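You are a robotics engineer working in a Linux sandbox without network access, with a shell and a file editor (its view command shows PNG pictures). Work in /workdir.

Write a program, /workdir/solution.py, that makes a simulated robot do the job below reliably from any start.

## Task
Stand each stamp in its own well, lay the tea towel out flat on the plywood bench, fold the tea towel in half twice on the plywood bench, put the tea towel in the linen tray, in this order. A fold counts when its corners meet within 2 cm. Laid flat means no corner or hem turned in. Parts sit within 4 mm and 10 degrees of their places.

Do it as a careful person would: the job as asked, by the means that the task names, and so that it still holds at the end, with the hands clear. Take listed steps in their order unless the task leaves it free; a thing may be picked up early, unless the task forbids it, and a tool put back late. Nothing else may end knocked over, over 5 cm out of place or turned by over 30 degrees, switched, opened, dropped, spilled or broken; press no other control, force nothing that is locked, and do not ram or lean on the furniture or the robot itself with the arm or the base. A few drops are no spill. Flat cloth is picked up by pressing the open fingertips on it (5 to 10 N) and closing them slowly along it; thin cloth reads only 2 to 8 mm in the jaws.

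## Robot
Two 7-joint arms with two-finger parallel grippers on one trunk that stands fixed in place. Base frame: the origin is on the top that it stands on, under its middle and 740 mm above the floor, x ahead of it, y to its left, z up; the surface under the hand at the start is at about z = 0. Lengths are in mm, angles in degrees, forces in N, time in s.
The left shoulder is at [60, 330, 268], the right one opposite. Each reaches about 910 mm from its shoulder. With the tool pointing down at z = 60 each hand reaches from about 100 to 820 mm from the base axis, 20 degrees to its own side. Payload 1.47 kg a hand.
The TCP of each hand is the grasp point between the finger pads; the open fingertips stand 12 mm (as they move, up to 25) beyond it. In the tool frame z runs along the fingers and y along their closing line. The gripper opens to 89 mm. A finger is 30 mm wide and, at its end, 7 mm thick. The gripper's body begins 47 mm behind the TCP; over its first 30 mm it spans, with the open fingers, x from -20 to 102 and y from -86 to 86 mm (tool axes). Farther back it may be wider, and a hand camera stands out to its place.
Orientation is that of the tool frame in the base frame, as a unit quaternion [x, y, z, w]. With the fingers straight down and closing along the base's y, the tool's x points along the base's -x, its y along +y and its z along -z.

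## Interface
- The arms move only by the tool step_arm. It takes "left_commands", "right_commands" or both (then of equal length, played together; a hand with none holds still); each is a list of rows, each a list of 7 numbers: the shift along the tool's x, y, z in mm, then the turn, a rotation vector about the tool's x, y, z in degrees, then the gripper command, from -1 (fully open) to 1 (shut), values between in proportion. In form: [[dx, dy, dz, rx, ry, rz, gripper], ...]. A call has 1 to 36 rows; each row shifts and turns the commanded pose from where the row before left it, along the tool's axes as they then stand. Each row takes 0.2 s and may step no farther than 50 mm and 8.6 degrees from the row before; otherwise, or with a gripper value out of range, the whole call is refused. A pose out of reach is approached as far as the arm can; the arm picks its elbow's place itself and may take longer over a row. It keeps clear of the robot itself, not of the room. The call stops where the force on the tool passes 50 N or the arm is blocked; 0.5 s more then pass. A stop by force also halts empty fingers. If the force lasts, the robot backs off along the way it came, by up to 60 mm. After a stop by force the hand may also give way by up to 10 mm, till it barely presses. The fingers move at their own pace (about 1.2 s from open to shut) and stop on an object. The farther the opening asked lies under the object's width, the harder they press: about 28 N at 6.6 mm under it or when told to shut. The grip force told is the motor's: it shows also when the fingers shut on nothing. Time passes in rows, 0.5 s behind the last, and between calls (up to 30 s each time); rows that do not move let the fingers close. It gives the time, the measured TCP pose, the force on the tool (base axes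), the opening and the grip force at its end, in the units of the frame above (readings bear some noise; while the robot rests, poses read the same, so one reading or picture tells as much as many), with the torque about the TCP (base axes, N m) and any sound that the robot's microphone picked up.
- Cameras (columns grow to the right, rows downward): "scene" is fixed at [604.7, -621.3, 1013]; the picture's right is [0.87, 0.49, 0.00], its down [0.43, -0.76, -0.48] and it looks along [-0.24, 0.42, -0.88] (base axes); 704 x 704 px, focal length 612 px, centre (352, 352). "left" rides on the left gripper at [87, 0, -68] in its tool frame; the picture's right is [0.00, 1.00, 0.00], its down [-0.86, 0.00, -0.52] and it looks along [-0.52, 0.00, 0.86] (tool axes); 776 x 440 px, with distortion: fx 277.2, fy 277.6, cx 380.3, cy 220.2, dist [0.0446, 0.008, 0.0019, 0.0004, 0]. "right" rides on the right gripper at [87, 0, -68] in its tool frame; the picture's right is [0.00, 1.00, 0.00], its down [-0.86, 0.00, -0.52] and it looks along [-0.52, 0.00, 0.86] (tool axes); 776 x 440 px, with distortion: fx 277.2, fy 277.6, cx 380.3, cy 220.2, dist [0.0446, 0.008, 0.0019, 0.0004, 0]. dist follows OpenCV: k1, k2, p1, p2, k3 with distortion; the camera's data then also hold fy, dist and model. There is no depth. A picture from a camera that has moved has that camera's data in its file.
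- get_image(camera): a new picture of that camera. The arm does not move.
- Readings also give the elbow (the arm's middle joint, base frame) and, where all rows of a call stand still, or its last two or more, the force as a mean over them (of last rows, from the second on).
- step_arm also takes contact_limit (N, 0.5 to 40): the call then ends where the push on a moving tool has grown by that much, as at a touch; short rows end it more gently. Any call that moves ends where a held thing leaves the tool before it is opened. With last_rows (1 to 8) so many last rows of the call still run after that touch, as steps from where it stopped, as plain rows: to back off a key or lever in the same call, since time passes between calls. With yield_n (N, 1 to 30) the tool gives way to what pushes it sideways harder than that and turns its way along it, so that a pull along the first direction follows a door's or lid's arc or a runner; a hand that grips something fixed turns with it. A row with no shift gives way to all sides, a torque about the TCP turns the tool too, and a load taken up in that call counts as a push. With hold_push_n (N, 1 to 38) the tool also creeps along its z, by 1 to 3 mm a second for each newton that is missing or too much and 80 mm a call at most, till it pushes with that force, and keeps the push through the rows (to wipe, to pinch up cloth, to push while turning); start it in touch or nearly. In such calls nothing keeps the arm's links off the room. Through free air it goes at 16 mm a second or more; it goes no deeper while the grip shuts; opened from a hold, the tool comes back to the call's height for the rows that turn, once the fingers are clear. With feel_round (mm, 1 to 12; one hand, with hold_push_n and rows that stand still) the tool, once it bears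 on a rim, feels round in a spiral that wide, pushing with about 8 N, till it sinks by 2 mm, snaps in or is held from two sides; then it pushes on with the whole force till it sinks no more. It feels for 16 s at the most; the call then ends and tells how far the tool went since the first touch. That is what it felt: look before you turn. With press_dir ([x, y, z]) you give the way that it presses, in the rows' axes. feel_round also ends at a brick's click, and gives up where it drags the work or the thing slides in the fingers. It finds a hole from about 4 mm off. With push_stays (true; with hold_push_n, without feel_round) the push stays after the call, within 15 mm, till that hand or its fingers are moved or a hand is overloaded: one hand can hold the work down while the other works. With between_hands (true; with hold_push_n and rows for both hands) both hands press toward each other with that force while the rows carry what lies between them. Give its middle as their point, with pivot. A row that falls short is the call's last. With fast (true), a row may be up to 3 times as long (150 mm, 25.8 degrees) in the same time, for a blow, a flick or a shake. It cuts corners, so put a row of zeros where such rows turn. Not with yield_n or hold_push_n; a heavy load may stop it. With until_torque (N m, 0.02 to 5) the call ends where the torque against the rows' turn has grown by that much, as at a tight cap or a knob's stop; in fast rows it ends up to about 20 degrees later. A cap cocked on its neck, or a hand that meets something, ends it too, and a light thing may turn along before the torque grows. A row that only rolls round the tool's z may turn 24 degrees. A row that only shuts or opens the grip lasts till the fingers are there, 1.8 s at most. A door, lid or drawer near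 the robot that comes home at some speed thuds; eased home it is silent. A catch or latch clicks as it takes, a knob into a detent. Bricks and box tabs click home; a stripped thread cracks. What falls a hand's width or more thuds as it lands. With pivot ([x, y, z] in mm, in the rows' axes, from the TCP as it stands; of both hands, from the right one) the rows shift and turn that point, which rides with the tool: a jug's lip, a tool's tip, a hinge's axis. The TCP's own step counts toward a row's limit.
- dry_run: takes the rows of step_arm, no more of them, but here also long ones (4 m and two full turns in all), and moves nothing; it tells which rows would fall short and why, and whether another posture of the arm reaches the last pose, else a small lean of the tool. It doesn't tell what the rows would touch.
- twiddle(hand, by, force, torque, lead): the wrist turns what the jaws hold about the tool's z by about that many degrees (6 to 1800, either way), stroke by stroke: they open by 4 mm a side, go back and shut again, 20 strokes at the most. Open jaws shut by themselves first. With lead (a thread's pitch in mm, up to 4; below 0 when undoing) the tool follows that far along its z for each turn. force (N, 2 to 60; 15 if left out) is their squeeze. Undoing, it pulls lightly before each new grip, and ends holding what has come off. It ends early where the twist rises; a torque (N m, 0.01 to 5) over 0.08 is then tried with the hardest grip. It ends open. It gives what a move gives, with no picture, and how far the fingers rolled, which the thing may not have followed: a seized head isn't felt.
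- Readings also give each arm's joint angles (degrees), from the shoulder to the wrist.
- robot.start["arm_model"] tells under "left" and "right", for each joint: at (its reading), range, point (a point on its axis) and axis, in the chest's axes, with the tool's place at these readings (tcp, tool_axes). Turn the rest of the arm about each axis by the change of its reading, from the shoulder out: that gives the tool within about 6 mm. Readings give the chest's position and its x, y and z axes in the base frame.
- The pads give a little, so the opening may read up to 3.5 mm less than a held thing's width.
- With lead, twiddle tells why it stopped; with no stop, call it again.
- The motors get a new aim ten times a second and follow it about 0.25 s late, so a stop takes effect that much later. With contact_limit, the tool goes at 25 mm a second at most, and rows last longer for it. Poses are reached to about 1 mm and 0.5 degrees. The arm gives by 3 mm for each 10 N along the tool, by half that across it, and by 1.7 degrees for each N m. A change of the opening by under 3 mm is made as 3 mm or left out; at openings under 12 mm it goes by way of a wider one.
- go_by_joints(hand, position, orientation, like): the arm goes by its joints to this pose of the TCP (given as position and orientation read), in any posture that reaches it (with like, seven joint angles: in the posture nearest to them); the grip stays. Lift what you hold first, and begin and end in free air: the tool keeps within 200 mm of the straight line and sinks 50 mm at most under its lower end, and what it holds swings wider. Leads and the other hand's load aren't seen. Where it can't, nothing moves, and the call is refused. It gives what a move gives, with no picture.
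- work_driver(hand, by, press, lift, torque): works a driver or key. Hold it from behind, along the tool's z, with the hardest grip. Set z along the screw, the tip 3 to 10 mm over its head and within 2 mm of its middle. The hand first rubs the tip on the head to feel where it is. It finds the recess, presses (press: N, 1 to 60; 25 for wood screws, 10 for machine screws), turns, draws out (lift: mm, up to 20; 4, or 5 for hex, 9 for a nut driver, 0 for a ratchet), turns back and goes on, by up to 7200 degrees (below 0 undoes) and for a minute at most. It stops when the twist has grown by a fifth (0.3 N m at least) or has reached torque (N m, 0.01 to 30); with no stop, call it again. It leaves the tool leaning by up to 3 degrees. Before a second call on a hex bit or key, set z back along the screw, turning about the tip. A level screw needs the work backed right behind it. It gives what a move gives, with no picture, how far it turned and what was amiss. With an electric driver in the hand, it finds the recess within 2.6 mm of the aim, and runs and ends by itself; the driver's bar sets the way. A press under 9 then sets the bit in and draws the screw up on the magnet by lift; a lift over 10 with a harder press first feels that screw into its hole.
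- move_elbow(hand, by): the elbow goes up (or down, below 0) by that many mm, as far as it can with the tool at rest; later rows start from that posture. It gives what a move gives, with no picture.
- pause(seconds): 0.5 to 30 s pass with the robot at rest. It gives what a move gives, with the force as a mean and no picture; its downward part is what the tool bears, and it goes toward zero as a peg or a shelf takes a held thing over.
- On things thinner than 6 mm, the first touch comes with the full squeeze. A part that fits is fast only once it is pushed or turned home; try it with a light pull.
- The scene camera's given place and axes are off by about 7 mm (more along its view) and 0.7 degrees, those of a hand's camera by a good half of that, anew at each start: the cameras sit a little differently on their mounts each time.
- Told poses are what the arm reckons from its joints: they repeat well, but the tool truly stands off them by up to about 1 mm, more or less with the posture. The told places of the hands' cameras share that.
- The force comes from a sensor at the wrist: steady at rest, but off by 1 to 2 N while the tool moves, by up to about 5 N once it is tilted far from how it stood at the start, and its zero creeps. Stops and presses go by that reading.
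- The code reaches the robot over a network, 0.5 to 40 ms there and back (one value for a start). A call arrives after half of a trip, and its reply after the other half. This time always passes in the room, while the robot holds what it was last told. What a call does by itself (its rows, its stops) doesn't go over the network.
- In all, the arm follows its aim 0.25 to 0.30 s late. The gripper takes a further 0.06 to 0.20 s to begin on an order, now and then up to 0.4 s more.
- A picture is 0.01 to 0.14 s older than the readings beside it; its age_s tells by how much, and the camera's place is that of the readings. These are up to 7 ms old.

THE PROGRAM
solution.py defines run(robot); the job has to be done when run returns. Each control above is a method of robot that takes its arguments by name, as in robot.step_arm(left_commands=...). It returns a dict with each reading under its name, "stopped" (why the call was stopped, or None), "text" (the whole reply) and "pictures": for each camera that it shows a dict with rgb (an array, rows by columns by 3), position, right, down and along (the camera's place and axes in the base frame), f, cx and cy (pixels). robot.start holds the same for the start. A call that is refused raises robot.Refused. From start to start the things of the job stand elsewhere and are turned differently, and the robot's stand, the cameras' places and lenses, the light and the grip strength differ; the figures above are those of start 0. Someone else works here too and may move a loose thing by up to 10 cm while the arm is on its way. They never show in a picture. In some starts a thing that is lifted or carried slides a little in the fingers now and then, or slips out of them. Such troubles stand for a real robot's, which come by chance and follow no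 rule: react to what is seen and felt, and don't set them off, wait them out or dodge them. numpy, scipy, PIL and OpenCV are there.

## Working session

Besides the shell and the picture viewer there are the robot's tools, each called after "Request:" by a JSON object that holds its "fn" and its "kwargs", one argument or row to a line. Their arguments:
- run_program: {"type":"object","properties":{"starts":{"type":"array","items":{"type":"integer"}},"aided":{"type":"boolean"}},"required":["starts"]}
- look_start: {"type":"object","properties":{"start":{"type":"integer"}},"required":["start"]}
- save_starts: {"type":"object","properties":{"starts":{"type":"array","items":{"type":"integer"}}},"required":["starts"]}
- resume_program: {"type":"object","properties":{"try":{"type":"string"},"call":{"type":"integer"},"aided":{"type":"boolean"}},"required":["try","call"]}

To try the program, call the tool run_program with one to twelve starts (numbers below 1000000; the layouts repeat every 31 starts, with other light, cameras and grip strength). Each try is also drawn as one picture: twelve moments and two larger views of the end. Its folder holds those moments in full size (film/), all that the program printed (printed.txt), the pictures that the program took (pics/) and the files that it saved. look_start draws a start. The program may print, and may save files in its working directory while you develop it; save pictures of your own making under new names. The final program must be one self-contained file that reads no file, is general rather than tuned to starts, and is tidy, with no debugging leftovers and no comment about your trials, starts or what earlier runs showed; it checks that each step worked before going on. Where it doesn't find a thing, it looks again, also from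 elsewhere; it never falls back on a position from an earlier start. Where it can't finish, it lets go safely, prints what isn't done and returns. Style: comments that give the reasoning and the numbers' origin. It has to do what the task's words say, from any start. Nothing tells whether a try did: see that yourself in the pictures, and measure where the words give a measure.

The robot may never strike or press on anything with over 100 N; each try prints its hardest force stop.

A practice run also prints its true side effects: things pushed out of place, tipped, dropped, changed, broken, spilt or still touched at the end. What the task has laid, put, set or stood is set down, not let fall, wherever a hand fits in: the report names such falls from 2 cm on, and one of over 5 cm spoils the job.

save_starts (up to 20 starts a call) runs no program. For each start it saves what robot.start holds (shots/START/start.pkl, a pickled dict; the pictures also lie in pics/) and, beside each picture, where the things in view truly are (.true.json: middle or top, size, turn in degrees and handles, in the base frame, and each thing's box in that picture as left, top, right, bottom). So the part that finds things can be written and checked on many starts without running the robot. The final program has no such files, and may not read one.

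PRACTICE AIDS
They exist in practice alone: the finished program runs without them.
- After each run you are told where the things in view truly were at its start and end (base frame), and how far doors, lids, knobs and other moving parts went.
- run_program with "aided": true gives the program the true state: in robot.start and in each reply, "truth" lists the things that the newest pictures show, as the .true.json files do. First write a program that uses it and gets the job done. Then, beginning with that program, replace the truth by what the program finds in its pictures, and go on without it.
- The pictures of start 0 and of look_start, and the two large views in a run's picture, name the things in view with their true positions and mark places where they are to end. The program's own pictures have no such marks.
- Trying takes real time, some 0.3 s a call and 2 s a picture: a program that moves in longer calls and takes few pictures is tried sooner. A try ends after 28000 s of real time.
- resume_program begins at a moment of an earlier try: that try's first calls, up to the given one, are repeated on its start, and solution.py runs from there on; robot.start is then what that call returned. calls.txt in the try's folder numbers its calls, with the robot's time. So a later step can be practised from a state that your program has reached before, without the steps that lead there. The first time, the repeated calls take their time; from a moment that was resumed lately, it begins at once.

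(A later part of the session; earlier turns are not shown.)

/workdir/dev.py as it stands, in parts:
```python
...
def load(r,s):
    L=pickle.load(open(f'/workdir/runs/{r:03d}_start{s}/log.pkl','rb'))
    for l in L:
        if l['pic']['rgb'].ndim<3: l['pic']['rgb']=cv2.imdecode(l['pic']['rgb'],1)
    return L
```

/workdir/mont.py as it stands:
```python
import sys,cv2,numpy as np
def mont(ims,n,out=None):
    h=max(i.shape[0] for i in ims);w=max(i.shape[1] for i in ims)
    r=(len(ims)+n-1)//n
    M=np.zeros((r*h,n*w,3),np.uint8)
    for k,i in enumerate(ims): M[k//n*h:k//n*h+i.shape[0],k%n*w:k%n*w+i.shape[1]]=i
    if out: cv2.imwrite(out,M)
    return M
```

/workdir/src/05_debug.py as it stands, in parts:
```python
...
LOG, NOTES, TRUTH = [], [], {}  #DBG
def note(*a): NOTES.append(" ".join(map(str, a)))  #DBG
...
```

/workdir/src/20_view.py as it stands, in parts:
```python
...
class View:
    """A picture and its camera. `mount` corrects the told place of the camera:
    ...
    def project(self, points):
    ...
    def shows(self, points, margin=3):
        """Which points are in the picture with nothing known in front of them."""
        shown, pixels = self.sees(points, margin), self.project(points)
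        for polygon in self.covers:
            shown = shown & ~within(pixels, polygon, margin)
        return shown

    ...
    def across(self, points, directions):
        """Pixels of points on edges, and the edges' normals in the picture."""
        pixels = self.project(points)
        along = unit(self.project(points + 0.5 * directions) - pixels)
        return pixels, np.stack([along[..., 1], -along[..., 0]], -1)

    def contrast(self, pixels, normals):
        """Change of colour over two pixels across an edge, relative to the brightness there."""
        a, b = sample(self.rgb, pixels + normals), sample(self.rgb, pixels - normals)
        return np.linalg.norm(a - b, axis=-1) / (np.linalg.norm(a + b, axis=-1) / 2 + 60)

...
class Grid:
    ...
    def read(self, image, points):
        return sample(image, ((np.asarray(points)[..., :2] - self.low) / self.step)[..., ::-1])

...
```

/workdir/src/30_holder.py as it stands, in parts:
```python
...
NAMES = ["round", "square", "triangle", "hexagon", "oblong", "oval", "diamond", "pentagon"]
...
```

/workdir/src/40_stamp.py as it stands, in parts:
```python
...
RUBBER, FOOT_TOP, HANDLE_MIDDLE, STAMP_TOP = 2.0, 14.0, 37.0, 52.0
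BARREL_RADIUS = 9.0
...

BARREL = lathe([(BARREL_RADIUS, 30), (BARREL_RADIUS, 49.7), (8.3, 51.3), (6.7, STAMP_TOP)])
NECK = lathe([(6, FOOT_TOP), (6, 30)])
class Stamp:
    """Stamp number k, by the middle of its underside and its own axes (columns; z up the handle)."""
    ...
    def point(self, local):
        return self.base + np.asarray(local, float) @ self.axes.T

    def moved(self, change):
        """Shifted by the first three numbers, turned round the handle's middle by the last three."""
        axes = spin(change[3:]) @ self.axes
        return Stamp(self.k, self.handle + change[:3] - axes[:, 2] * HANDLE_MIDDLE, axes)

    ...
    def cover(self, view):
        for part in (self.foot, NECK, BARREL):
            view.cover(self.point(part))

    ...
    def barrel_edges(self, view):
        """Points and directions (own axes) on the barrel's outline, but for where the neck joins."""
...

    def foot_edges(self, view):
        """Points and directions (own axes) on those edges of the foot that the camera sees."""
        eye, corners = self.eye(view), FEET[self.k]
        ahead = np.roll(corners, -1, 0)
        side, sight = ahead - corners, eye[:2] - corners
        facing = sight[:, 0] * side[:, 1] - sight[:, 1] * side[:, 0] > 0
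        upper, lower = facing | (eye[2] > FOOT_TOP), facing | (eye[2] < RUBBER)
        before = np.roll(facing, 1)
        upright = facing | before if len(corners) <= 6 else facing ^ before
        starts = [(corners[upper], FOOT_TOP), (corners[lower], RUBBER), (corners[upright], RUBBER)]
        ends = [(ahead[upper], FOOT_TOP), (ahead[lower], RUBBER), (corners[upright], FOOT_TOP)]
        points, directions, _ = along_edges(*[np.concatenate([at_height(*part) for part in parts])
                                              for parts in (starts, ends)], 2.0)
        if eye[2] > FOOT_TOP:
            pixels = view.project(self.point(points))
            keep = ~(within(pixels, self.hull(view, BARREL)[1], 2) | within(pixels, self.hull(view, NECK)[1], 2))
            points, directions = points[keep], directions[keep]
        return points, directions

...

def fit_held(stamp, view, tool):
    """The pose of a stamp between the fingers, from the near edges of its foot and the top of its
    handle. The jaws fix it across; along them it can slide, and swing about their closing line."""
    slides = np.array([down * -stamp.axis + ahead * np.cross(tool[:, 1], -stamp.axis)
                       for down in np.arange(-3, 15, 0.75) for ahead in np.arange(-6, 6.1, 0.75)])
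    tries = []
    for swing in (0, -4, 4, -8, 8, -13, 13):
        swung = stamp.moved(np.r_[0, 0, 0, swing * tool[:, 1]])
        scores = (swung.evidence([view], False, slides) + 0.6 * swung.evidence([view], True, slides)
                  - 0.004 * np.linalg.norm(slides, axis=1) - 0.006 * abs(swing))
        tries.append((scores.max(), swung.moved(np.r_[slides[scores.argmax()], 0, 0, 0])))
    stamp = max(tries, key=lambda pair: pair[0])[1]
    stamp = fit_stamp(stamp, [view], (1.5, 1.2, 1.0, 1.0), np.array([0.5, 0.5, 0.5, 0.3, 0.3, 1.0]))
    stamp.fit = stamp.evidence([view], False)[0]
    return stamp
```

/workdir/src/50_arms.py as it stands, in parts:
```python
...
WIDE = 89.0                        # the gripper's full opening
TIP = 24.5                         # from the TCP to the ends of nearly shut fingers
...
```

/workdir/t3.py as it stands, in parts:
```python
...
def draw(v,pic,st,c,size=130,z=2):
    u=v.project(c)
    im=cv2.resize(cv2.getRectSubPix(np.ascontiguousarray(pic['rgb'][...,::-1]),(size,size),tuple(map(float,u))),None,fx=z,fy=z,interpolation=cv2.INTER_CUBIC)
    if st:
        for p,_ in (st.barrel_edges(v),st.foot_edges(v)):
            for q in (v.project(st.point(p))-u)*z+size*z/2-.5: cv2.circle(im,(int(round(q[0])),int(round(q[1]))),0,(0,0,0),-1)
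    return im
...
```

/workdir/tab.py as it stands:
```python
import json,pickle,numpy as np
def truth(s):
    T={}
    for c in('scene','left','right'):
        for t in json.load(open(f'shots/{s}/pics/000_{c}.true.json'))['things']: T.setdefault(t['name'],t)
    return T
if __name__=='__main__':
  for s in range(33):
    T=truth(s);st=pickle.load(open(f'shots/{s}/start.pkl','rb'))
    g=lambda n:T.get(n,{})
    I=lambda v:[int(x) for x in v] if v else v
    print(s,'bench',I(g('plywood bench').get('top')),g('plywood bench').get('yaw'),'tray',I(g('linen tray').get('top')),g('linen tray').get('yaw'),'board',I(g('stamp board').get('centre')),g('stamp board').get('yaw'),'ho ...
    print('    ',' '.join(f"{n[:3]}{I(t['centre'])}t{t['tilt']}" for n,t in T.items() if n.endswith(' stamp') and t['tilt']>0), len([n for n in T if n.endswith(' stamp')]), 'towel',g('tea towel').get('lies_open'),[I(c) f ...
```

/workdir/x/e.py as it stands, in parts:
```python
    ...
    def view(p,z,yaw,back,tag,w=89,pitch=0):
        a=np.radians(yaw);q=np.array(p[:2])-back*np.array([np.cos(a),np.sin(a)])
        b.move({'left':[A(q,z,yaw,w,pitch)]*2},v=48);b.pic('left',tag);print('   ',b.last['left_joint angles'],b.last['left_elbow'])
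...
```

```bash
cd /workdir && cat src/50_arms.py src/90_main.py dev.py build.sh
```

```text
# ---------------------------------------------------------------- the arms

LEFT, RIGHT = "left", "right"
SHOULDER = {LEFT: np.array([60.0, 330.0]), RIGHT: np.array([60.0, -330.0])}
DOWN = np.diag([-1.0, 1.0, -1.0])  # the tool's axes with the fingers straight down, at yaw 0
WIDE = 89.0                        # the gripper's full opening
TIP = 24.5                         # from the TCP to the ends of nearly shut fingers
CAMERA = np.array([87.0, 0.0, -68.0])  # the hand camera in the tool's axes


class Trouble(Exception):
    """A step didn't go as planned. The caller looks again and tries anew."""


def pose(point, yaw, opening, pitch=0.0, roll=0.0):
    """A hand's pose as seven numbers that can be interpolated. The camera looks along the yaw's
    heading from behind the fingers; a pitch above 0 leans the hand over with the camera on top."""
    return np.array([*point, yaw, pitch, roll, opening], float)


def tool_axes(p):
    return Rotation.from_euler("ZYX", p[3:6], degrees=True).as_matrix() @ DOWN


def pose_of(position, axes, about_yaw, opening):
    yaw, pitch, roll = Rotation.from_matrix(axes @ DOWN).as_euler("ZYX", degrees=True)
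    return pose(position, nearest(yaw, about_yaw), opening, pitch, roll)


def changed(p, z=None, opening=None, up=0.0, back=0.0):
    """A pose at another height or opening, raised, or drawn back along the fingers."""
    p = p.copy()
    p[:3] += np.array([0, 0, up]) - back * tool_axes(p)[:, 2]
    p[2] = p[2] if z is None else z
    p[6] = p[6] if opening is None else opening
    return p


def easy_yaw(hand, point):
    """The yaw at which the wrist is in the middle of its 175 degrees to either side."""
    return bearing(np.asarray(point)[:2] - SHOULDER[hand]) - 180


class Arms:
    """Both arms, moved by poses. step_arm counts from the pose last commanded, and its readings
    scatter by 0.3 mm, so that pose is kept here and only drawn a little toward each reading."""

    def __init__(self, robot):
        self.robot, self.now = robot, robot.start
        self.mount = {hand: np.zeros(6) for hand in SHOULDER}
        self.poses = {hand: self.reading(hand, self.width(hand)) for hand in SHOULDER}

    def width(self, hand):
        return self.now[hand + "_gripper_width"]

    def force(self, hand):
        return np.array(self.now[hand + "_force"], float)

    def pose(self, hand):
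        return self.poses[hand].copy()

    def reading(self, hand, opening):
        """The measured pose, with the yaw counted on through full turns as the wrist has it."""
        position = self.now[hand + "_position"]
        wrist = self.now[hand + "_joint angles"][6] * (1 if hand == LEFT else -1)
        axes = Rotation.from_quat(self.now[hand + "_orientation"]).as_matrix()
        return pose_of(position, axes, easy_yaw(hand, position) + wrist, opening)

    def step(self, paths, **options):
        """One call of step_arm. Returns None on arrival, or else why it ended early."""
        self.now = self.robot.step_arm(
            **{hand + "_commands": self.rows(hand, path) for hand, path in paths.items()}, **options)
        ended, pressing = self.now["stopped"], "hold_push_n" in options
        for hand, path in paths.items():
            off = self.reading(hand, path[-1][6]) - path[-1]
            off[3] = off[3] if abs(off[3]) < 270 else nearest(off[3], 0)
            if not (ended or pressing) and (np.linalg.norm(off[:3]) > 8 or np.abs(off[3:6]).max() > 5):
                ended = "the %s arm fell short" % hand
            self.poses[hand] = path[-1] + off * (1.0 if ended or pressing else 0.25)
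        trace(self, paths)  #DBG
        return ended

    def rows(self, hand, poses):
        here = self.pose(hand)
        position, axes, rows = here[:3], tool_axes(here), []
        for p in poses:
            shift = (p[:3] - position) @ axes
            turn = Rotation.from_matrix(axes.T @ tool_axes(p)).as_rotvec(degrees=True)
            shift *= 49.5 / max(49.5, np.linalg.norm(shift))
            turn *= 8.55 / max(8.55, np.linalg.norm(turn))
            rows.append(np.round([*shift, *turn, np.clip(1 - 2 * p[6] / WIDE, -1, 1)], 4).tolist())
            position, axes = position + axes @ shift, axes @ spin(turn)
        return rows

    def move(self, paths, step=45.0, **options):
        """Take one hand or both through lists of poses, at up to `step` mm a row.
        Returns None on arrival, or else why the move ended early."""
        count = len(next(iter(paths.values())))
        points = np.array([[self.pose(hand), *path] for hand, path in paths.items()])
        poses = []
        for i in range(count):
            change = points[:, i + 1] - points[:, i]
            rows = int(np.ceil(max(1, np.linalg.norm(change[:, :3], axis=1).max() / step,
                                   np.abs(change[:, 3:6]).sum(1).max() / 8.4)))
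            poses += [points[:, i] + change * (row + 1) / rows for row in range(rows)]
        for first in range(0, len(poses), 35):
            part = np.array(poses[first:first + 35])
            if not options:
                part = np.concatenate([part, part[-1:]])  # a row of rest lets the late arm catch up
            ended = self.step({hand: part[:, i] for i, hand in enumerate(paths)}, **options)
            if ended:
                return ended
        return None

    def go(self, paths, step=45.0):
        stopped = self.move(paths, step)
        if stopped:
            raise Trouble(stopped)

    def grip(self, openings, **options):
        """Move only the fingers; such a row lasts till they are there."""
        self.step({hand: [changed(self.pose(hand), opening=opening)] for hand, opening in openings.items()},
                  **options)

    def travel(self, hand, aim, height):
        """Up to a height that clears everything, across, and down to a pose."""
        here = self.pose(hand)
        self.go({hand: [changed(here, z=max(here[2], height)), changed(aim, z=max(aim[2], height)), aim]})

    def look(self, hand):
        """A picture of the hand's camera, in which the places of its own fingers are known."""
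        view = View(self.robot.get_image(camera=hand)["pictures"][hand], self.mount[hand])
        here, half = self.pose(hand), self.width(hand) / 2
        tip = 12 + (TIP - 11.5) * np.sqrt(max(1 - (2 * half / WIDE) ** 2, 0))  # they swing on an arc
        for side in (-1, 1):
            finger = [[x, side * y, z] for x in (-15, 15) for y, z in
                      ((half, tip), (half + 9, tip), (half, -30), (half + 30, -30))]
            view.cover(here[:3] + finger @ tool_axes(here).T)
        return view


def job(robot):
    arms = Arms(robot)
    arms.go({LEFT: [pose([400, 280, 300], -180, WIDE)], RIGHT: [pose([340, -400, 330], -180, WIDE)]})
    StampJob(arms).run()


def run(robot):
    robot = Spy(robot)  #DBG
    try: return job(robot)  #DBG
    finally: robot.save()  #DBG
    job(robot)
import glob,pickle,time,json,os,sys
from mont import mont
for _f in sorted(glob.glob('/workdir/src/[0-8]*.py')): exec(compile(open(_f).read(),_f,'exec'),globals())
np.set_printoptions(precision=2,suppress=True,linewidth=200)
from tab import truth
S8=[2,3,4,6,8,9,18,20,25,28]
def log(s,r=8): return pickle.load(open(f'/workdir/runs/{r:03d}_start{s}/log.pkl','rb'))

def load(r,s):
    L=pickle.load(open(f'/workdir/runs/{r:03d}_start{s}/log.pkl','rb'))
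    for l in L:
        if l['pic']['rgb'].ndim<3: l['pic']['rgb']=cv2.imdecode(l['pic']['rgb'],1)
    return L
#!/bin/sh
# build.sh [final]
cd /workdir
if [ "$1" = final ]; then cat src/*.py | python3 -c "
import sys
out=[];dedent=None
for l in sys.stdin.read().split('\n'):
    if l.endswith('#DBG'): continue
    out.append(l)
print('\n'.join(out).rstrip())" > solution.py
else cat src/*.py > solution.py; fi
python3 -m py_compile solution.py && wc -l solution.py
```

```bash
cd /workdir && cat src/60_stamps.py
```

```text
# ---------------------------------------------------------------- standing the stamps in their wells

HANDLE_OPENING = 32.0   # 7 mm of air on each side of the handle
GRIP_HEIGHT = 31.0      # the fingertips end just above the barrel's lower end
BIAS = 0.0  #DBG
CARRY = 140.0           # a carried stamp's foot passes 15 mm above those that stand in the wells


def handle_candidates(views, k, board):
    """Places, the likeliest first, at which several views agree that there is a lump of colour k."""
    grid = Grid(board[0] - 400, board[0] + 400, 4.0)
    lumps = [cv2.GaussianBlur(cv2.morphologyEx(view.colour(k), cv2.MORPH_OPEN, np.ones((5, 5))), (0, 0), 3)
             for view in views]
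    heights, layers = np.array([11.0, 21.0, 31.0, 42.0, 53.0, 65.0]), []
    for z in heights:
        votes = np.sort([grid.draw(view, lump, z) for view, lump in zip(views, lumps)], 0)
        layers.append(cv2.GaussianBlur(votes[-2], (0, 0), 1.0))
    # The towel's print has the same colours, so places near the board come first.
    best = np.max(layers, 0) / (1 + np.maximum(box_distance(grid.xy, board), 0) / 100)
    height = heights[np.argmax(layers, 0)]
    for _ in range(4):
        cell = np.unravel_index(best.argmax(), best.shape)
        if best[cell] > 0.06:
            yield np.array([*grid.xy[cell], height[cell]])
        best[np.linalg.norm(grid.xy - grid.xy[cell], axis=-1) < 28] = 0


class StampJob:
    """The left hand stands the stamps in their wells."""

    def __init__(self, arms):
        self.arms, self.holder, self.board, self.stamps = arms, None, None, {}
        self.seated = set()

    # ---- looking

    def look_down(self, point, height, yaw, pitch=20.0, opening=WIDE):
        """A picture with the camera about over a point."""
        aim = pose([0, 0, height], yaw, opening, pitch)
        aim[:2] = point - (tool_axes(aim) @ CAMERA)[:2]
        self.arms.travel(LEFT, aim, CARRY)
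        return self.arms.look(LEFT)

    def find_holder(self):
        """Find the holder from high up, and calibrate the camera on it."""
        for place in ([480, 280], [560, 100], [620, 330], [480, -100]):
            view = self.look_down(place, 300, -180, 14)
            rough = spot_holder(view, np.subtract(place, [100, 0]), 220, range(-180, 180, 6))
            if rough.score < 0.4:
                continue
            # The hand shifts as well as turns, or a turn of the camera about the tool wouldn't show.
            views = []
            for yaw, shift in ((-180, [35, 0]), (-270, [45, -10]), (-90, [45, 25]), (-180, [110, 0])):
                self.arms.travel(LEFT, pose([*rough.middle + shift, 150 + shift[0] / 2], yaw, WIDE), CARRY)
                views.append(self.arms.look(LEFT))
            result = calibrate(views, rough)
            if result:
                self.arms.mount[LEFT], self.holder = result
                self.board = self.holder.point([BOARD_AHEAD, 0]), self.holder.yaw, BOARD_SIZE
                note("mount", result[0], self.holder.place, calibrate.rms)  #DBG
                return
        raise Trouble("the stamp holder wasn't found")

    def on_board(self, ahead, left):
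        return self.board[0] + turned([ahead, left], self.board[1])

    def grounds(self, point):
        """The heights on which a stamp with its handle over this point can rest."""
        board, holder = (box_distance(point, box) for box in (self.board, self.holder.box))
        return ([0.0] * int(board > -45) + [BOARD_TOP] * int(board < 45 and holder > -45)
                + [WELL_FLOOR, HOLDER_TOP] * int(holder < 20))

    def measure(self, views, k, near):
        stamp = measure_stamp(views, k, near, self.grounds(near))
        note("  measure", NAMES[k], near, stamp and (stamp.base, round(stamp.tilt), round(stamp.fit, 2)))  #DBG
        return stamp if stamp and stamp.fit > 0.85 else None

    def survey(self, wanted):
        """Find these stamps, with two pictures side by side; then from other places, if any is missing."""
        missing = set(wanted)
        for k in wanted:
            self.stamps.pop(k, None)
        for ahead, left, height in ((90, 0, 230), (30, -30, 300), (100, -200, 230), (0, 40, 200)):
            views = [self.look_down(self.on_board(ahead, left + side), height, -180) for side in (65, -65)]
            for k in sorted(missing):
                found = (self.measure(views, k, near) for near in handle_candidates(views, k, self.board))
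                stamp = next((stamp for stamp in found if stamp), None)
                if stamp:
                    self.stamps[k] = stamp
                    missing.remove(k)
            if not missing:
                break

    def in_well(self, k, turn=0.0):
        return Stamp(k, [*self.holder.well(k), WELL_FLOOR], spin([0, 0, self.holder.yaw + turn]))

    def look_at_holder(self, span):
        """Two pictures of the holder, side by side, and its place anew: it may have been pushed."""
        views = [self.look_down(self.holder.point([75, side]), 190, -180, 14, self.arms.pose(LEFT)[6])
                 for side in (-45, 45)]
        yaws = self.holder.yaw + np.arange(-span / 3, span / 3 + 1, 4)
        found = spot_holder(views[0], self.holder.middle, span, yaws)
        note("holder", found.place, found.score)  #DBG
        if found.score < 0.3:
            raise Trouble("the stamp holder isn't where it was")
        self.holder = refine_holder(refine_holder(found, views[0]), views[1])
        return views

    def check_wells(self):
        """The stamps whose handles show upright over their wells, and at the height of a seated one."""
        views, seated = self.look_at_holder(120), set()
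        heights = np.array([0.0, 2.0, 6.0, 8.0, 10.0])
        for k in range(8):
            fits = [self.in_well(k).moved(np.array([0, 0, up, 0, 0, 0])).evidence(views, True, level_shifts(2, 1)).max()
                    for up in heights]
            note("  well", NAMES[k], np.round(np.array(fits) * 100))  #DBG
            if max(fits) > 0.3 and heights[np.argmax(fits)] < 4:
                seated.add(k)
        return seated

    def close_look(self, k, yaw):
        """Measure a stamp from near by; the second picture is taken right over it, at this yaw."""
        near, views = self.stamps[k].handle, []
        side = yaw - 70 * np.sign(yaw - easy_yaw(LEFT, near))
        for way in (side, yaw):
            self.arms.travel(LEFT, pose(near + [0, 0, 72], way, HANDLE_OPENING + 16), near[2] + 72)
            views.append(self.arms.look(LEFT))
        stamp = self.measure(views, k, near)
        if stamp is None:
            raise Trouble("the %s stamp is no longer where it was" % NAMES[k])
        self.stamps[k] = stamp
        compare(stamp)  #DBG
        return stamp

    # ---- choosing how to take hold

    def finger_room(self, k, point, yaw):
        """The air between the open fingers at a point and the other stamps' handles."""
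        box = point[:2], yaw, (30, HANDLE_OPENING + 26)
        return min([box_distance(other.handle, box) - BARREL_RADIUS
                    for other in self.stamps.values() if other.k != k], default=99.0)

    def yaw_cost(self, point, yaw):
        """Low for a wrist near the middle of its range, with the camera not out beyond the board's
        left side, where the wall is."""
        camera = point[:2] - 110 * heading(yaw)
        outward = turned(camera - self.board[0], -self.board[1])[1] - 220
        wrist = abs(yaw - easy_yaw(LEFT, point))
        return wrist / 30 + max(wrist - 140, 0) + max(outward, 0) / 5

    def lean_at(self, well):
        """The elbow has no room left with the wrist nearer than 260 mm to the shoulder, and would swing
        out toward the wall. Each degree of lean takes the wrist 4.3 mm farther away."""
        return float(np.clip((260 - np.linalg.norm(well - SHOULDER[LEFT])) / 4.3, 0, 16))

    def choose_yaws(self, stamp):
        """The hand's yaw at the stamp and at its well."""
        k, well, options = stamp.k, self.holder.well(stamp.k), []
        least = nearest(self.holder.yaw - bearing(stamp.axes[:, 0]), 0, SYMMETRY[k])
        for yaw in range(-360, 1, 10):
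            room = self.finger_room(k, stamp.handle, yaw)
            for turn in least + SYMMETRY[k] * np.arange(-2, 3):
                askew = abs(yaw + turn - easy_yaw(LEFT, well)) * self.lean_at(well) / 100
                options.append((self.yaw_cost(stamp.handle, yaw) + self.yaw_cost(well, yaw + turn)
                                + askew + abs(turn) / 60 + max(12 - room, 0), yaw, yaw + turn))
        return min(options)[1:]

    # ---- handling

    def in_tool(self, stamp):
        here = self.arms.pose(LEFT)
        axes = tool_axes(here)
        return Stamp(stamp.k, (stamp.base - here[:3]) @ axes, axes.T @ stamp.axes)

    def in_base(self, held):
        here = self.arms.pose(LEFT)
        axes = tool_axes(here)
        return Stamp(held.k, here[:3] + axes @ held.base, axes @ held.axes)

    def grasp(self, stamp, grip):
        """Take the stamp by its barrel. Returns it as it lies in the tool's axes."""
        self.arms.go({LEFT: [changed(grip, back=45), changed(grip, back=30)]})
        if self.arms.move({LEFT: [grip]}, 5.0, contact_limit=5):
            raise Trouble("the fingers met something on the way to the %s stamp" % NAMES[stamp.k])
        self.arms.grip({LEFT: 0.0})
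        self.check_hold()
        held = self.in_tool(stamp)
        return held.moved(np.array([0, -held.handle[1], 0, 0, 0, 0]))  # the jaws centre the barrel

    def check_hold(self):
        if not 13 < self.arms.width(LEFT) < 21:  # the barrel is 18 mm, and the pads give
            raise Trouble("no handle in the jaws")

    def carrying(self, held, target, about_yaw):
        """The hand's pose that puts a held stamp where `target` is."""
        axes = target.axes @ held.axes.T
        return pose_of(target.base - axes @ held.base, axes, about_yaw, 0.0)

    def set_down(self, aim, beyond=4.0):
        """Lower the held stamp till it touches, at most a little beyond a pose. Returns how far above it."""
        self.arms.move({LEFT: [changed(aim, up=-beyond)]}, 3.0, contact_limit=3)
        return self.arms.pose(LEFT)[2] - aim[2]

    def release(self):
        self.arms.grip({LEFT: HANDLE_OPENING})
        here = self.arms.pose(LEFT)
        self.arms.go({LEFT: [changed(here, up=40) if here[4] < 25 else changed(here, back=45)]}, 25.0)

    def sight(self, held):
        """Over the well, one picture shows the held stamp and the rims, so errors of the camera cancel.
        Returns the stamp as it now lies in the tool, where it may have slid."""
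        view, stamp = self.arms.look(LEFT), self.in_base(held)
        remember(held=(held.k, held.base, held.axes), holder=self.holder.place, mount=self.arms.mount[LEFT], hand=self.arms.pose(LEFT), seated=set(self.seated))  #DBG
        stamp = fit_held(stamp, view, tool_axes(self.arms.pose(LEFT)))
        for other in [stamp] + [self.in_well(k) for k in self.seated]:
            other.cover(view)
        holder = refine_holder(self.holder, view, (4, 3, 2, 1.5, 1.5))
        note("  sight", self.in_tool(stamp).base - held.base, round(stamp.fit, 2), holder.place - self.holder.place, round(holder.score, 2))  #DBG
        if holder.score < 0.2:
            return None
        self.holder = holder
        return self.in_tool(stamp) if stamp.fit > 0.3 else held

    def rub_in(self, aim, radius):
        """Lead the foot round a small circle on the rim, pressing lightly, so that it drops in."""
        here = self.arms.pose(LEFT)
        circle = [here + [*radius * heading(deg), 0, 1.5 * np.sin(np.radians(3 * deg)), 0, 0, 0]
                  for deg in range(0, 390, 30)]
        down = np.round([0, 0, -1] @ tool_axes(here), 3).tolist()
        self.arms.step({LEFT: [here] * 2 + circle + [here]}, hold_push_n=4, press_dir=down)
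        return self.arms.pose(LEFT)[2] - aim[2]

    def insert(self, held, yaw):
        """Bring the held stamp into its well, with the hand at about this yaw."""
        k, tries = held.k, 0

        def well_pose():
            turn = bearing((tool_axes(pose([0, 0, 0], yaw, 0, *self.lean)) @ held.axes)[:, 0]) - self.holder.yaw
            return self.carrying(held, self.in_well(k, nearest(0, turn, SYMMETRY[k])), yaw)

        above = HOLDER_TOP - WELL_FLOOR + 10  # room for a stamp that slid down in the fingers
        self.arms.travel(LEFT, changed(well_pose(), up=above), CARRY)
        for _ in range(7):
            self.check_hold()
            before, seen = well_pose(), self.sight(held)
            if seen is None:
                self.look_at_holder(120)
                self.arms.travel(LEFT, changed(well_pose(), up=above), CARRY)
                continue
            held = seen
            aim = well_pose()
            aim[0] += BIAS  #DBG
            self.arms.go({LEFT: [changed(aim, up=HOLDER_TOP - WELL_FLOOR + 3)]}, 10.0)
            if np.abs(aim - before)[:6].max() > 2.5:
                continue  # a big correction is worth another look
            short = self.set_down(aim)
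            note(NAMES[k], "above", round(short, 1), self.arms.force(LEFT), self.arms.now["left_elbow"])  #DBG
            for radius in (1.0, 1.8) if tries < 2 else (1.4, 2.6, 3.4):
                if short > 4.5:
                    short = self.rub_in(aim, radius)
                    note("   rubbed", radius, round(short, 1))  #DBG
                    if short < 8.5:
                        short = self.set_down(aim)
                        note("   then", round(short, 1))  #DBG
            if short <= 4.5:  # on the rim, the rubber would hang 8 mm short at the least
                return
            tries += 1
            self.arms.go({LEFT: [changed(aim, up=HOLDER_TOP - WELL_FLOOR + 5)]}, 10.0)
        self.put_aside(held)
        raise Trouble("the %s stamp didn't go into its well" % NAMES[k])

    def put_aside(self, held):
        """Stand the held stamp on the free board, to take hold of it anew."""
        stamp = self.in_base(held)
        target = Stamp(held.k, [*self.free_spot(held.k), BOARD_TOP], spin([0, 0, bearing(stamp.axes[:, 0])]))
        aim = self.carrying(held, target, self.arms.pose(LEFT)[3])
        self.arms.travel(LEFT, changed(aim, up=15), CARRY)
        self.set_down(aim, 8.0)

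    def seat(self, k):
        """Take a standing or leaning stamp from above and put it into its well."""
        yaw, _ = self.choose_yaws(self.stamps[k])
        stamp = self.close_look(k, yaw)
        if stamp.tilt > 45:
            return
        yaw, well_yaw = self.choose_yaws(stamp)
        up = spin([0, 0, -yaw]) @ stamp.axis
        self.lean = -self.lean_at(self.holder.well(k)), 0.0
        grip = pose([0, 0, 0], yaw, HANDLE_OPENING, np.degrees(np.arctan2(up[0], up[2])), -np.degrees(np.arcsin(up[1])))
        axes = tool_axes(grip) @ spin([0, self.lean[0], 0])
        grip = pose_of(stamp.point([0, 0, GRIP_HEIGHT]) - TIP * axes[:, 2], axes, yaw, HANDLE_OPENING)
        self.insert(self.grasp(stamp, grip), well_yaw)
        self.release()
        self.seated.add(k)
        del self.stamps[k]

    def free_spot(self, k):
        """The place on the board, ahead of the holder, that is farthest from the other stamps."""
        spots = [self.on_board(ahead, left) for ahead in (100, 120, 80) for left in (0, -40, 40)]
        others = [other.handle[:2] for other in self.stamps.values() if other.k != k]
        return max(spots, key=lambda spot: min([100, *[np.linalg.norm(spot - other) for other in others]]))

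    def lying_grip(self, stamp, yaw, lean):
        """Fingers astride a lying barrel, their lowest corner 2.5 mm above the ground.
        Leaning, that corner goes near the barrel's end, so the other one clears the foot."""
        grip = pose([0, 0, 0], yaw, HANDLE_OPENING - 2, -lean)
        axes = tool_axes(grip)
        lowest = axes @ [15.0 if lean else 0.0, 0, TIP]
        grip[:3] = [*stamp.point([0, 0, 45 if lean else 40])[:2], stamp.ground + 2.5] - lowest
        return grip

    def lay_ready(self, k):
        """Lay a lying stamp on the free board with its handle to the left, where the hand has room to lean."""
        stamp = self.stamps[k]
        way = bearing(stamp.axis)
        spot, ready = self.free_spot(k), self.board[1] + 90
        _, yaw, end_yaw = min((self.yaw_cost(stamp.handle, way + 180 * i) + self.yaw_cost(spot, ready + 180 * j),
                               way + 180 * i, ready + 180 * j)
                              for i in range(-3, 2) for j in range(-3, 2) if (i + j) % 2 == 0)
        stamp = self.close_look(k, yaw)
        if stamp.tilt < 45:
            return
        yaw = nearest(bearing(stamp.axis), yaw, 180)
        held = self.grasp(stamp, self.lying_grip(stamp, yaw, 0))
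        shift = [*spot - stamp.handle[:2], BOARD_TOP - stamp.ground]
        target = stamp.moved(np.r_[shift, 0, 0, end_yaw - yaw])
        aim = self.carrying(held, target, end_yaw)
        self.arms.travel(LEFT, changed(aim, up=8), CARRY - 20)
        self.check_hold()
        note("lay", self.set_down(aim))  #DBG
        self.release()
        self.stamps[k] = target

    def stand_up(self, k):
        """Take the lying stamp with the hand leaning 35 degrees toward the handle's end, which keeps the
        camera 15 mm off the board, and swing it over to the other side till the stamp stands."""
        yaw = nearest(bearing(self.stamps[k].axis) + 180, -90)
        stamp = self.close_look(k, yaw)
        if stamp.tilt < 45:
            return
        yaw = nearest(bearing(stamp.axis) + 180, yaw)
        held = self.grasp(stamp, self.lying_grip(stamp, yaw, 35))
        axes = spin(unit(np.cross(stamp.axis, [0, 0, 1])) * stamp.tilt) @ stamp.axes
        target = Stamp(k, [*self.free_spot(k), BOARD_TOP], axes)
        aim = self.carrying(held, target, yaw)
        self.arms.travel(LEFT, changed(aim, up=8), 100)
        self.check_hold()
        picture(self.arms, "scene")  #DBG
        note("stand", self.set_down(aim), self.arms.now["left_elbow"], self.arms.now["left_joint angles"])  #DBG
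        self.release()
        self.arms.travel(LEFT, pose(target.handle + [0, 0, 80], yaw, HANDLE_OPENING), CARRY)
        self.stamps[k] = target

    def is_ready(self, stamp):
        return (np.linalg.norm(stamp.handle[:2] - self.free_spot(stamp.k)) < 30
                and abs(nearest(bearing(stamp.axis) - self.board[1] - 90, 0)) < 25)

    def run(self):
        """Seat all stamps, and check them. Returns the names of those that aren't in their wells."""
        self.find_holder()
        self.survey(range(8))
        for k in self.stamps: compare(self.stamps[k])  #DBG
        checks = 0
        for _ in range(45):
            if not self.stamps:
                self.seated = self.check_wells()
                checks += 1
                if len(self.seated) == 8 or checks > 3:
                    break
                self.survey(set(range(8)) - self.seated)
                continue
            # Standing stamps first: that frees the board for standing the lying ones up.
            stamp = min(self.stamps.values(), key=lambda s: (s.tilt > 45, s.tilt > 45 and not self.is_ready(s), s.k))
            try:
                if stamp.tilt < 45:
                    self.seat(stamp.k)
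                elif self.is_ready(stamp):
                    self.stand_up(stamp.k)
                else:
                    self.lay_ready(stamp.k)
            except Trouble as trouble:
                say("TROUBLE", NAMES[stamp.k], trouble, self.arms.pose(LEFT))  #DBG
                self.arms.look(LEFT)  #DBG
                self.release()
                self.survey(set(range(8)) - self.seated)
        say("seated", len(self.seated), self.arms.now["time"])  #DBG
        return [NAMES[k] for k in range(8) if k not in self.seated]
```

```bash
cd /workdir && cat t4.py; echo ------; cat t3.py; echo -----; cat mont.py; echo ----; cat tab.py | head -30; ls runs
```

```text
from dev import *
import collections
C=collections.defaultdict(collections.Counter)
for s in range(40):
    for n,t in truth(s).items():
        if 'stamp' in n or 'tray' in n: C[n][tuple(t['size'])]+=1
for n in C: print(n,dict(C[n]))
M=pickle.load(open('mounts.pkl','rb'))
ims=[]
for s in (6,18,4):
    L=log(s);h=Holder(M[s][1])
    for i in (2,4):
        v=View(L[i]['pic'],M[s][0]);g=Grid(h.middle-[70,130],h.middle+[70,130],.33)
        im=np.ascontiguousarray(g.draw(v,np.asarray(L[i]['pic']['rgb']),27)[...,::-1])
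        for p in np.r_[h.rims([0,3])[0],outline(rectangle(*HOLDER_SIZE),3)[0]]:
            q=(h.point(p)-g.low)/g.step;cv2.circle(im,(int(round(q[1])),int(round(q[0]))),1,(0,0,0),-1)
        ims.append(im)
mont(ims,2,'v/a.jpg')
------
from dev import *
M=pickle.load(open('mounts.pkl','rb'))
def draw(v,pic,st,c,size=130,z=2):
    u=v.project(c)
    im=cv2.resize(cv2.getRectSubPix(np.ascontiguousarray(pic['rgb'][...,::-1]),(size,size),tuple(map(float,u))),None,fx=z,fy=z,interpolation=cv2.INTER_CUBIC)
    if st:
        for p,_ in (st.barrel_edges(v),st.foot_edges(v)):
            for q in (v.project(st.point(p))-u)*z+size*z/2-.5: cv2.circle(im,(int(round(q[0])),int(round(q[1]))),0,(0,0,0),-1)
    return im
if __name__=='__main__':
  ims=[];out=[]
  for s in S8:
    L=log(s);T=truth(s);C=[l for l in L if l['tag'].endswith('stamp')]
    for a,b in zip(C[::2],C[1::2]):
        t=T[a['tag']];k=NAMES.index(a['tag'].split()[0]);vs=[View(l['pic'],M[s][0]) for l in (a,b)];t0=time.time()
        st=measure_stamp(vs,k,np.array(t['centre'],float)+[0,0,8*(t['tilt']<50)],(0,9))
        if st is None: print(s,a['tag'],None)
        else:
            print(s,a['tag'][:4],t['tilt'],round(st.tilt,1),st.point([0,0,26])-t['centre']-[*(M[s][1][:2]-T['stamp holder']['centre'][:2]),0],round(nearest(bearing(st.axes[:,0])-t['yaw'],0,SYMMETRY[k]),1),round(st.fit,2),[(int(a.tilt),round(a.fit,2)) for a in measure_stamp.all],round(time.time()-t0,1))
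            out.append((s,st.k,st.base,st.axes,[a['pic'],b['pic']],t))
        if s in (28,20,6):
            for l,v in zip((a,b),vs): ims.append(draw(v,l['pic'],st,t['centre']))
  mont(ims,6,'v/a.jpg');pickle.dump(out,open('fits.pkl','wb'))
-----
import sys,cv2,numpy as np
def mont(ims,n,out=None):
    h=max(i.shape[0] for i in ims);w=max(i.shape[1] for i in ims)
    r=(len(ims)+n-1)//n
    M=np.zeros((r*h,n*w,3),np.uint8)
    for k,i in enumerate(ims): M[k//n*h:k//n*h+i.shape[0],k%n*w:k%n*w+i.shape[1]]=i
    if out: cv2.imwrite(out,M)
    return M
----
import json,pickle,numpy as np
def truth(s):
    T={}
    for c in('scene','left','right'):
        for t in json.load(open(f'shots/{s}/pics/000_{c}.true.json'))['things']: T.setdefault(t['name'],t)
    return T
if __name__=='__main__':
  for s in range(33):
    T=truth(s);st=pickle.load(open(f'shots/{s}/start.pkl','rb'))
    g=lambda n:T.get(n,{})
    I=lambda v:[int(x) for x in v] if v else v
    print(s,'bench',I(g('plywood bench').get('top')),g('plywood bench').get('yaw'),'tray',I(g('linen tray').get('top')),g('linen tray').get('yaw'),'board',I(g('stamp board').get('centre')),g('stamp board').get('yaw'),'holder',I(g('stamp holder').get('centre')),g('stamp holder').get('yaw'),'cam',I(list(st['pictures']['scene']['position'])),int(st['pictures']['scene']['f']))
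    print('    ',' '.join(f"{n[:3]}{I(t['centre'])}t{t['tilt']}" for n,t in T.items() if n.endswith(' stamp') and t['tilt']>0), len([n for n in T if n.endswith(' stamp')]), 'towel',g('tea towel').get('lies_open'),[I(c) for c in g('tea towel').get('own_corners')])
003_start0
004_start16
005_start16
006_start11
006_start16
007_start11
008_start18
008_start2
008_start20
008_start25
008_start28
008_start3
008_start4
008_start6
008_start8
008_start9
009_start18
009_start2
009_start6
009_start8
010_start2
```

```bash
cd /workdir && cat x/lib.py | sed -n 1,140p; echo -----; cat x/e.py
```

```text
import numpy as np, pickle, time, cv2
from scipy.spatial.transform import Rotation as Rot
R0=np.diag([-1.,1,-1])
SH={'left':np.array([60.,330]),'right':np.array([60.,-330])}
def frame(yaw,pitch=0,roll=0): return Rot.from_euler('ZYX',[yaw,pitch,roll],degrees=True).as_matrix()@R0
def near(a,ref,per=360): return ref+(a-ref+per/2)%per-per/2
def az(h,p): d=np.array(p[:2])-SH[h]; return np.degrees(np.arctan2(d[1],d[0]))
class B:
    def __init__(s,robot):
        s.r=robot;s.last=robot.start;s.log=[]
        s.w={h:(0. if s.last[h+'_gripper_force']>10 else s.last[h+'_gripper_width']) for h in SH}
    def pose(s,h): return np.array(s.last[h+'_position']),Rot.from_quat(s.last[h+'_orientation']).as_matrix()
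    def st(s,h):
        p,R=s.pose(h);e=Rot.from_matrix(R@R0).as_euler('ZYX',degrees=True)
        j=s.last[h+'_joint angles'][6]
        e[0]=near(e[0],az(h,p)-180+(j if h=='left' else -j))
        return np.array([*p,*e,s.w[h]])
    def wp(s,h,p,yaw,w=None,pitch=0,roll=0):
        return np.array([*p,near(yaw,az(h,p)-180),pitch,roll,s.w[h] if w is None else w],float)
    def move(s,paths,v=40,tag='',**k):
        cur={h:s.st(h) for h in paths};pts={h:[] for h in paths}
        for i in range(len(next(iter(paths.values())))):
            n=1
            for h in paths:
                d=paths[h][i]-cur[h];n=max(n,np.linalg.norm(d[:3])/v,np.abs(d[3:6]).sum()/8.4)
            n=int(np.ceil(n))
            for h in paths:
                pts[h]+=[cur[h]+(paths[h][i]-cur[h])*(j+1)/n for j in range(n)];cur[h]=paths[h][i]
        t=time.time()
        while len(pts[h]):
            cmd={}
            for h in paths:
                p,R=s.pose(h);rows=[]
                for q in pts[h][:36]:
                    Rq=frame(*q[3:6]);w=Rot.from_matrix(R.T@Rq).as_rotvec(degrees=True);d=R.T@(q[:3]-p)
                    w*=min(1,8.55/max(1e-6,np.linalg.norm(w)));d*=min(1,49.5/max(1e-6,np.linalg.norm(d)))
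                    rows.append([*map(float,d),*map(float,w),float(np.clip(1-2*q[6]/89,-1,1))]);p=p+R@d;R=R@Rot.from_rotvec(w,degrees=True).as_matrix();s.w[h]=q[6]
                cmd[h+'_commands']=rows;pts[h]=pts[h][36:]
            s.last=s.r.step_arm(**cmd,**k)
            if s.last['stopped']: break
        s.show(paths,tag,t)
    def show(s,hs,tag,t):
        print(tag,'t',s.last['time'],round(time.time()-t,1),s.last['stopped'] or '',*[f"{h[0]}{np.round(s.st(h)[:4],1).tolist()} w{s.last[h+'_gripper_width']} F{s.last[h+'_force']}" for h in hs])
    def still(s,ws,tag='',**k):
        t=time.time()
        s.last=s.r.step_arm(**{h+'_commands':[[0,0,0,0,0,0,float(np.clip(1-2*w/89,-1,1))] for w in ws[h]] for h in ws},**k)
        for h in ws: s.w[h]=ws[h][-1]
        s.show(ws,tag,t)
    def pic(s,c,tag=''):
        r=s.r.get_image(camera=c);p=dict(r['pictures'][c])
        T={t['name']:t for t in r.get('truth') or []}
        s.log.append(dict(cam=c,pic=p,left=s.pose('left'),right=s.pose('right'),truth=T,tag=tag))
        t=T.get('tea towel')
        if t: print('  pic',len(s.log)-1,c,tag,'open',t['lies_open'],'top',t['top_z'],np.array(t['own_corners']).astype(int).tolist())
        pickle.dump(s.log,open('log.pkl','wb'))
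        return T
    def pinch(s,tg,w=50,f=7,zup=90):
        s.move({h:[s.wp(h,[*p,zup],y,w),s.wp(h,[*p,29],y,w)] for h,(p,y) in tg.items()},tag='down')
        s.still({h:[w]*3 for h in tg},hold_push_n=f,tag='press')
        s.still({h:[0] for h in tg},hold_push_n=f,tag='close')
def unit(v): v=np.array(v,float); return v/np.linalg.norm(v)
def ang(v): return np.degrees(np.arctan2(v[1],v[0]))
def pick_yaw(h,p,yaw,turn=0,p2=None):
    c=[yaw+180*k for k in range(-4,3)]
    return min(c,key=lambda y:max(abs(y-az(h,p)+180),abs(y+turn-az(h,p if p2 is None else p2)+180)))
def A(p,z,yaw,w,pitch=0,roll=0): return np.array([p[0],p[1],z,yaw,pitch,roll,w],float)
def pinch(b,tg,w,f=7,rows=1):
    b.move({h:[A(p,110,y,w),A(p,29,y,w)] for h,(p,y) in tg.items()},tag='down',v=45)
    b.still({h:[w]*3 for h in tg},hold_push_n=f,tag='press')
    b.still({h:[0] for h in tg},hold_push_n=f,tag='close')
def corners(b,tag):
    return np.array(b.pic('scene',tag)['tea towel']['own_corners'])[:,:2]
def cycle(b,pl,pr,yc,w):
    u=unit(pl-pr);turn=near(90-ang(u),0);d=np.linalg.norm(pl-pr)
    P={'left':pl,'right':pr};S={'left':1,'right':-1}
    Y={h:pick_yaw(h,P[h],ang(u),turn,[350,yc+140*S[h]]) for h in P}
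    b.move({h:[A(P[h],170,Y[h],w)] for h in P},v=48)
    pinch(b,{h:(P[h],Y[h]) for h in P},w);b.pic('left');b.pic('right')
    m=(pl+pr)/2;way={h:[] for h in P}
    for f,z in((0,80),(.3,200),(.65,290),(1,345)):
        c=m+(np.array([470,yc])-m)*f;a=np.radians(ang(u)+turn*f)
        for h in P: way[h].append(A(c+S[h]*d/2*np.array([np.cos(a),np.sin(a)]),z,Y[h]+turn*f,0))
    b.move(way,v=35,tag='lift')
    b.move({h:[A([470,yc+S[h]*150],345,Y[h]+turn,0)] for h in P},v=5,contact_limit=4,tag='stretch')
    b.pic('scene','hang')
    d=b.st('left')[1]-b.st('right')[1]-6
    b.move({h:[A([x,yc+S[h]*d/2],z,Y[h]+turn,0) for x,z in((520,335),(480,290),(260,70),(215,36))] for h in P},v=25,tag='lay')
    b.pic('scene','laid')
    b.move({h:[A([212,yc+S[h]*d/2],36,Y[h]+turn,45),A([209,yc+S[h]*d/2],38,Y[h]+turn,45)] for h in P},v=1,tag='open')
    b.move({h:[A([200,yc+S[h]*d/2],100,Y[h]+turn,45),A([330,S[h]*300],250,Y[h]+turn,45)] for h in P},v=45,tag='away')
-----
def run(robot):
    b=B(robot);W=b.wp
    b.move({'left':[A([400,280],280,-180,89,10)],'right':[A([340,-400],330,-180,89)]},v=48)
    T=b.pic('left','over')
    T={**{t['name']:t for t in robot.start['truth']},**T}
    c=np.array(T['stamp holder']['centre'][:2])
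    def view(p,z,yaw,back,tag,w=89,pitch=0):
        a=np.radians(yaw);q=np.array(p[:2])-back*np.array([np.cos(a),np.sin(a)])
        b.move({'left':[A(q,z,yaw,w,pitch)]*2},v=48);b.pic('left',tag);print('   ',b.last['left_joint angles'],b.last['left_elbow'])
    for y in (-270,-180,-90,-45): view(c,150,y,0,'cal')
    view(c+[160,0],200,-90,20,'st');view(c+[160,0],200,-180,20,'st')
    S=[t for n,t in T.items() if n.endswith(' stamp')]
    S.sort(key=lambda t:(-t['tilt'],t['centre'][2]))
    for t in S[:4]:
        for y in (-130,-230): view(t['centre'],105,y,-20,t['name'],40)
    view([350,-50],390,-90,-60,'towel',89,16)
    view([380,-200],350,-90,60,'tray',89,0)
    b.pic('scene')
```

```bash
cd /workdir && python3 - <<'E'
import re
s=open('src/40_stamp.py').read()
i=s.index('def fit_held')
s=s[:i]+'''def fit_held(stamp, view, tool):
    """A stamp between the fingers, where it may have slid down or along the jaws. One picture can't
    tell the two apart at one height, so the foot and the handle's top, 50 mm apart, are used both."""
    ahead = np.cross(tool[:, 1], -stamp.axis)
    slides = np.stack(np.meshgrid(np.arange(-2, 14, 0.5), np.arange(-5, 5.1, 0.25), np.arange(-1, 1.1, 0.25)),
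                      -1).reshape(-1, 3)
    shifts = slides @ np.array([-stamp.axis, ahead, tool[:, 1]])
    scores = 0.0
    for part, weight in ((stamp.foot_edges(view), 1.0), (stamp.top_edge(view), 0.5)):
        points, directions = stamp.point(part[0]), part[1] @ stamp.axes.T
        shown = view.shows(points)
        points, normals = points[shown], view.across(points, directions)[1][shown]
        strength = view.contrast(view.project(points + shifts[:, None]), normals)
        scores = scores + weight * np.tanh(6 * strength).sum(1) / (len(points) + 3)
    best = (scores - np.abs(slides) @ [0.012, 0.03, 0.02]).argmax()
    note("  held", slides[best], round(scores[best], 2), round(scores[np.abs(slides).sum(1).argmin()], 2))  #DBG
    return stamp.moved(np.r_[shifts[best], 0, 0, 0])
'''
s=s.replace('''    def foot_edges(self, view):''','''    def top_edge(self, view):
        """Those of the barrel's edges that lie on its rounded end."""
        points, directions = self.barrel_edges(view)
        end = points[:, 2] > STAMP_TOP - 2.5
        return points[end], directions[end]

    def foot_edges(self, view):''')
s=s.replace("(BARREL_RADIUS, 49.7), (8.3, 51.3), (6.7, STAMP_TOP)","(BARREL_RADIUS, 49), (8.1, 51.1), (6, STAMP_TOP)")
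open('src/40_stamp.py','w').write(s)
E
cat > t5.py <<'E'
from dev import *
ims=[]
for s in (2,6,8,18):
    for l in load(9,s):
        if 'held' not in l: continue
        k,base,axes=l['held'];n=l['now']
        R=Rotation.from_quat(n['left_orientation']).as_matrix();p=np.array(n['left_position'])
        st=Stamp(k,p+R@base,R@axes);v=View(l['pic'],l['mount'])
        half=n['left_gripper_width']/2;tip=12+(TIP-11.5)*np.sqrt(max(1-(2*half/WIDE)**2,0))
        for side in(-1,1): v.cover(p+np.array([[x,side*y,z] for x in(-15,15) for y,z in((half,tip),(half+9,tip),(half,-30),(half+30,-30))])@R.T)
        t0=time.time();f=fit_held(st,v,R)
        t=l['truth'].get(NAMES[k]+' stamp')
        print(s,NAMES[k][:5],NOTES[-1],t and (st.point([-5.25*(k==2),0,26])-t['centre'],t['tilt']),round(time.time()-t0,2))
E
python3 t5.py
```

```text
2 round   held [0.5  0.   0.75] 1.04 0.91 (array([-0.77, -0.02,  0.22]), 0) 1.3
2 squar   held [-0.5  -0.5   0.75] 1.0 0.71 (array([0.7 , 0.07, 0.13]), 0) 0.18
2 trian   held [ 0. -1.  1.] 1.01 0.81 (array([ 8.2 , -4.39, -0.16]), 0) 0.21
2 hexag   held [ 0.   -0.75  1.  ] 0.99 0.79 (array([0.08, 0.5 , 0.94]), 0) 0.16
2 oblon   held [ 0.    1.25 -0.25] 1.01 0.62 (array([-0.27,  0.11,  0.45]), 1) 0.24
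2 oval   held [0.   0.   0.25] 1.02 1.0 (array([-0.4 , -0.53,  0.14]), 0) 0.14
2 diamo   held [ 0.   -0.25  1.  ] 0.95 0.61 (array([-0.12, -0.2 ,  0.38]), 0) 0.21
2 penta   held [1.   0.   0.25] 0.94 0.75 (array([0.14, 1.83, 0.32]), 0) 0.17
6 round   held [0.5 0.  1. ] 0.97 0.71 (array([ 0.37, -0.19, -0.39]), 0) 0.15
6 trian   held [ 0.5 -1.5  1. ] 0.96 0.58 (array([ 0.51, -0.1 ,  0.85]), 0) 0.15
6 hexag   held [ 0.   -0.75  0.5 ] 0.85 0.62 (array([0.44, 0.07, 0.85]), 1) 0.22
8 round   held [ 0.   -0.25 -0.75] 1.05 0.96 (array([-0.31,  0.11,  0.15]), 0) 0.27
8 trian   held [ 0.   0.  -0.5] 0.97 0.92 (array([-0.85,  0.37,  0.3 ]), 0) 0.23
8 oblon   held [ 0.   0.  -0.5] 1.06 0.98 (array([-1.15,  0.75, -0.41]), 0) 0.33
8 oval   held [ 0.   0.  -0.5] 1.11 1.04 (array([-1.06,  0.58, -0.62]), 0) 0.15
8 diamo   held [ 0.   0.  -0.5] 0.96 0.84 (array([-1.12,  0.26,  0.32]), 1) 0.17
8 penta   held [-0.5  0.  -0.5] 1.05 0.99 (array([-0.19, -1.11,  0.11]), 0) 0.15
8 squar   held [ 0.    0.   -0.75] 1.09 1.03 (array([-0.78,  0.32, -0.15]), 0) 0.13
8 hexag   held [ 1.    4.25 -0.25] 1.02 0.4 (array([-0.52,  0.21,  3.85]), 1) 0.28
18 round   held [ 0.5  -0.25 -0.25] 1.08 1.03 (array([ 1.09, -0.17, -0.05]), 1) 0.18
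18 squar   held [ 0.   0.  -0.5] 1.01 0.97 (array([ 0.77, -0.43,  0.01]), 0) 0.29
18 trian   held [ 0.    0.   -0.75] 0.97 0.91 (array([ 0.62, -0.25,  0.  ]), 1) 0.17
18 hexag   held [ 0.5  0.  -0.5] 0.99 0.86 (array([-0.34,  0.3 , -0.06]), 0) 0.2
18 oblon   held [ 0.  -1.5 -1. ] 1.04 0.58 (array([-0.06, -1.08, -0.13]), 0) 0.23
18 oval   held [ 0.5   0.   -0.75] 1.05 0.88 (array([-0.3 ,  0.33, -0.62]), 0) 0.22
18 diamo   held [ 0.5   0.   -0.25] 1.12 0.95 (array([0.62, 0.4 , 0.4 ]), 0) 0.41
18 penta   held [ 0.5  -0.25 -0.5 ] 1.01 0.87 (array([ 2.3 , -0.1 ,  0.78]), 0) 0.16
```

```bash
cd /workdir && cat > t5.py <<'E'
from dev import *
from t3 import draw
ims=[]
for s,kk in ((8,3),(18,4),(2,4),(6,2)):
    for l in load(9,s):
        if 'held' not in l: continue
        k,base,axes=l['held'];n=l['now']
        if k!=kk: continue
        R=Rotation.from_quat(n['left_orientation']).as_matrix();p=np.array(n['left_position'])
        st=Stamp(k,p+R@base,R@axes);v=View(l['pic'],l['mount'])
        half=n['left_gripper_width']/2;tip=12+(TIP-11.5)*np.sqrt(max(1-(2*half/WIDE)**2,0))
        for side in(-1,1): v.cover(p+np.array([[x,side*y,z] for x in(-15,15) for y,z in((half,tip),(half+9,tip),(half,-30),(half+30,-30))])@R.T)
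        t0=time.time();f=fit_held(st,v,R)
        t=l['truth'].get(NAMES[k]+' stamp');print(t,st.base,R[:,0])
        for m in (None,st,f,st.moved(np.array([0,0,-3.85,0,0,0]))): ims.append(draw(v,l['pic'],m,st.point([0,0,28]),110,3))
mont(ims,4,'v/a.jpg')
E
python3 t5.py
```

```text
{'name': 'hexagon stamp', 'centre': [358.0, 337.0, 54.0], 'size': [34.0, 29.0, 52.0], 'yaw': -143.0, 'tilt': 1, 'foot_top_z': [28.0, 80.0]} [357.39 337.08  31.85] [ 0.98  0.18 -0.  ]
{'name': 'oblong stamp', 'centre': [315.0, 276.0, 58.0], 'size': [18.0, 38.0, 52.0], 'yaw': 90.0, 'tilt': 0, 'foot_top_z': [32.0, 84.0]} [315.04 274.88  31.87] [ 0.33 -0.94  0.01]
{'name': 'oblong stamp', 'centre': [364.0, 223.0, 57.0], 'size': [18.0, 38.0, 52.0], 'yaw': 90.0, 'tilt': 1, 'foot_top_z': [31.0, 83.0]} [363.76 223.08  31.45] [ 0.35 -0.94  0.  ]
{'name': 'triangle stamp', 'centre': [265.0, 276.0, 57.0], 'size': [36.0, 32.0, 52.0], 'yaw': -149.0, 'tilt': 0, 'foot_top_z': [31.0, 83.0]} [262.89 280.36  31.83] [ 0.99 -0.15  0.  ]
```

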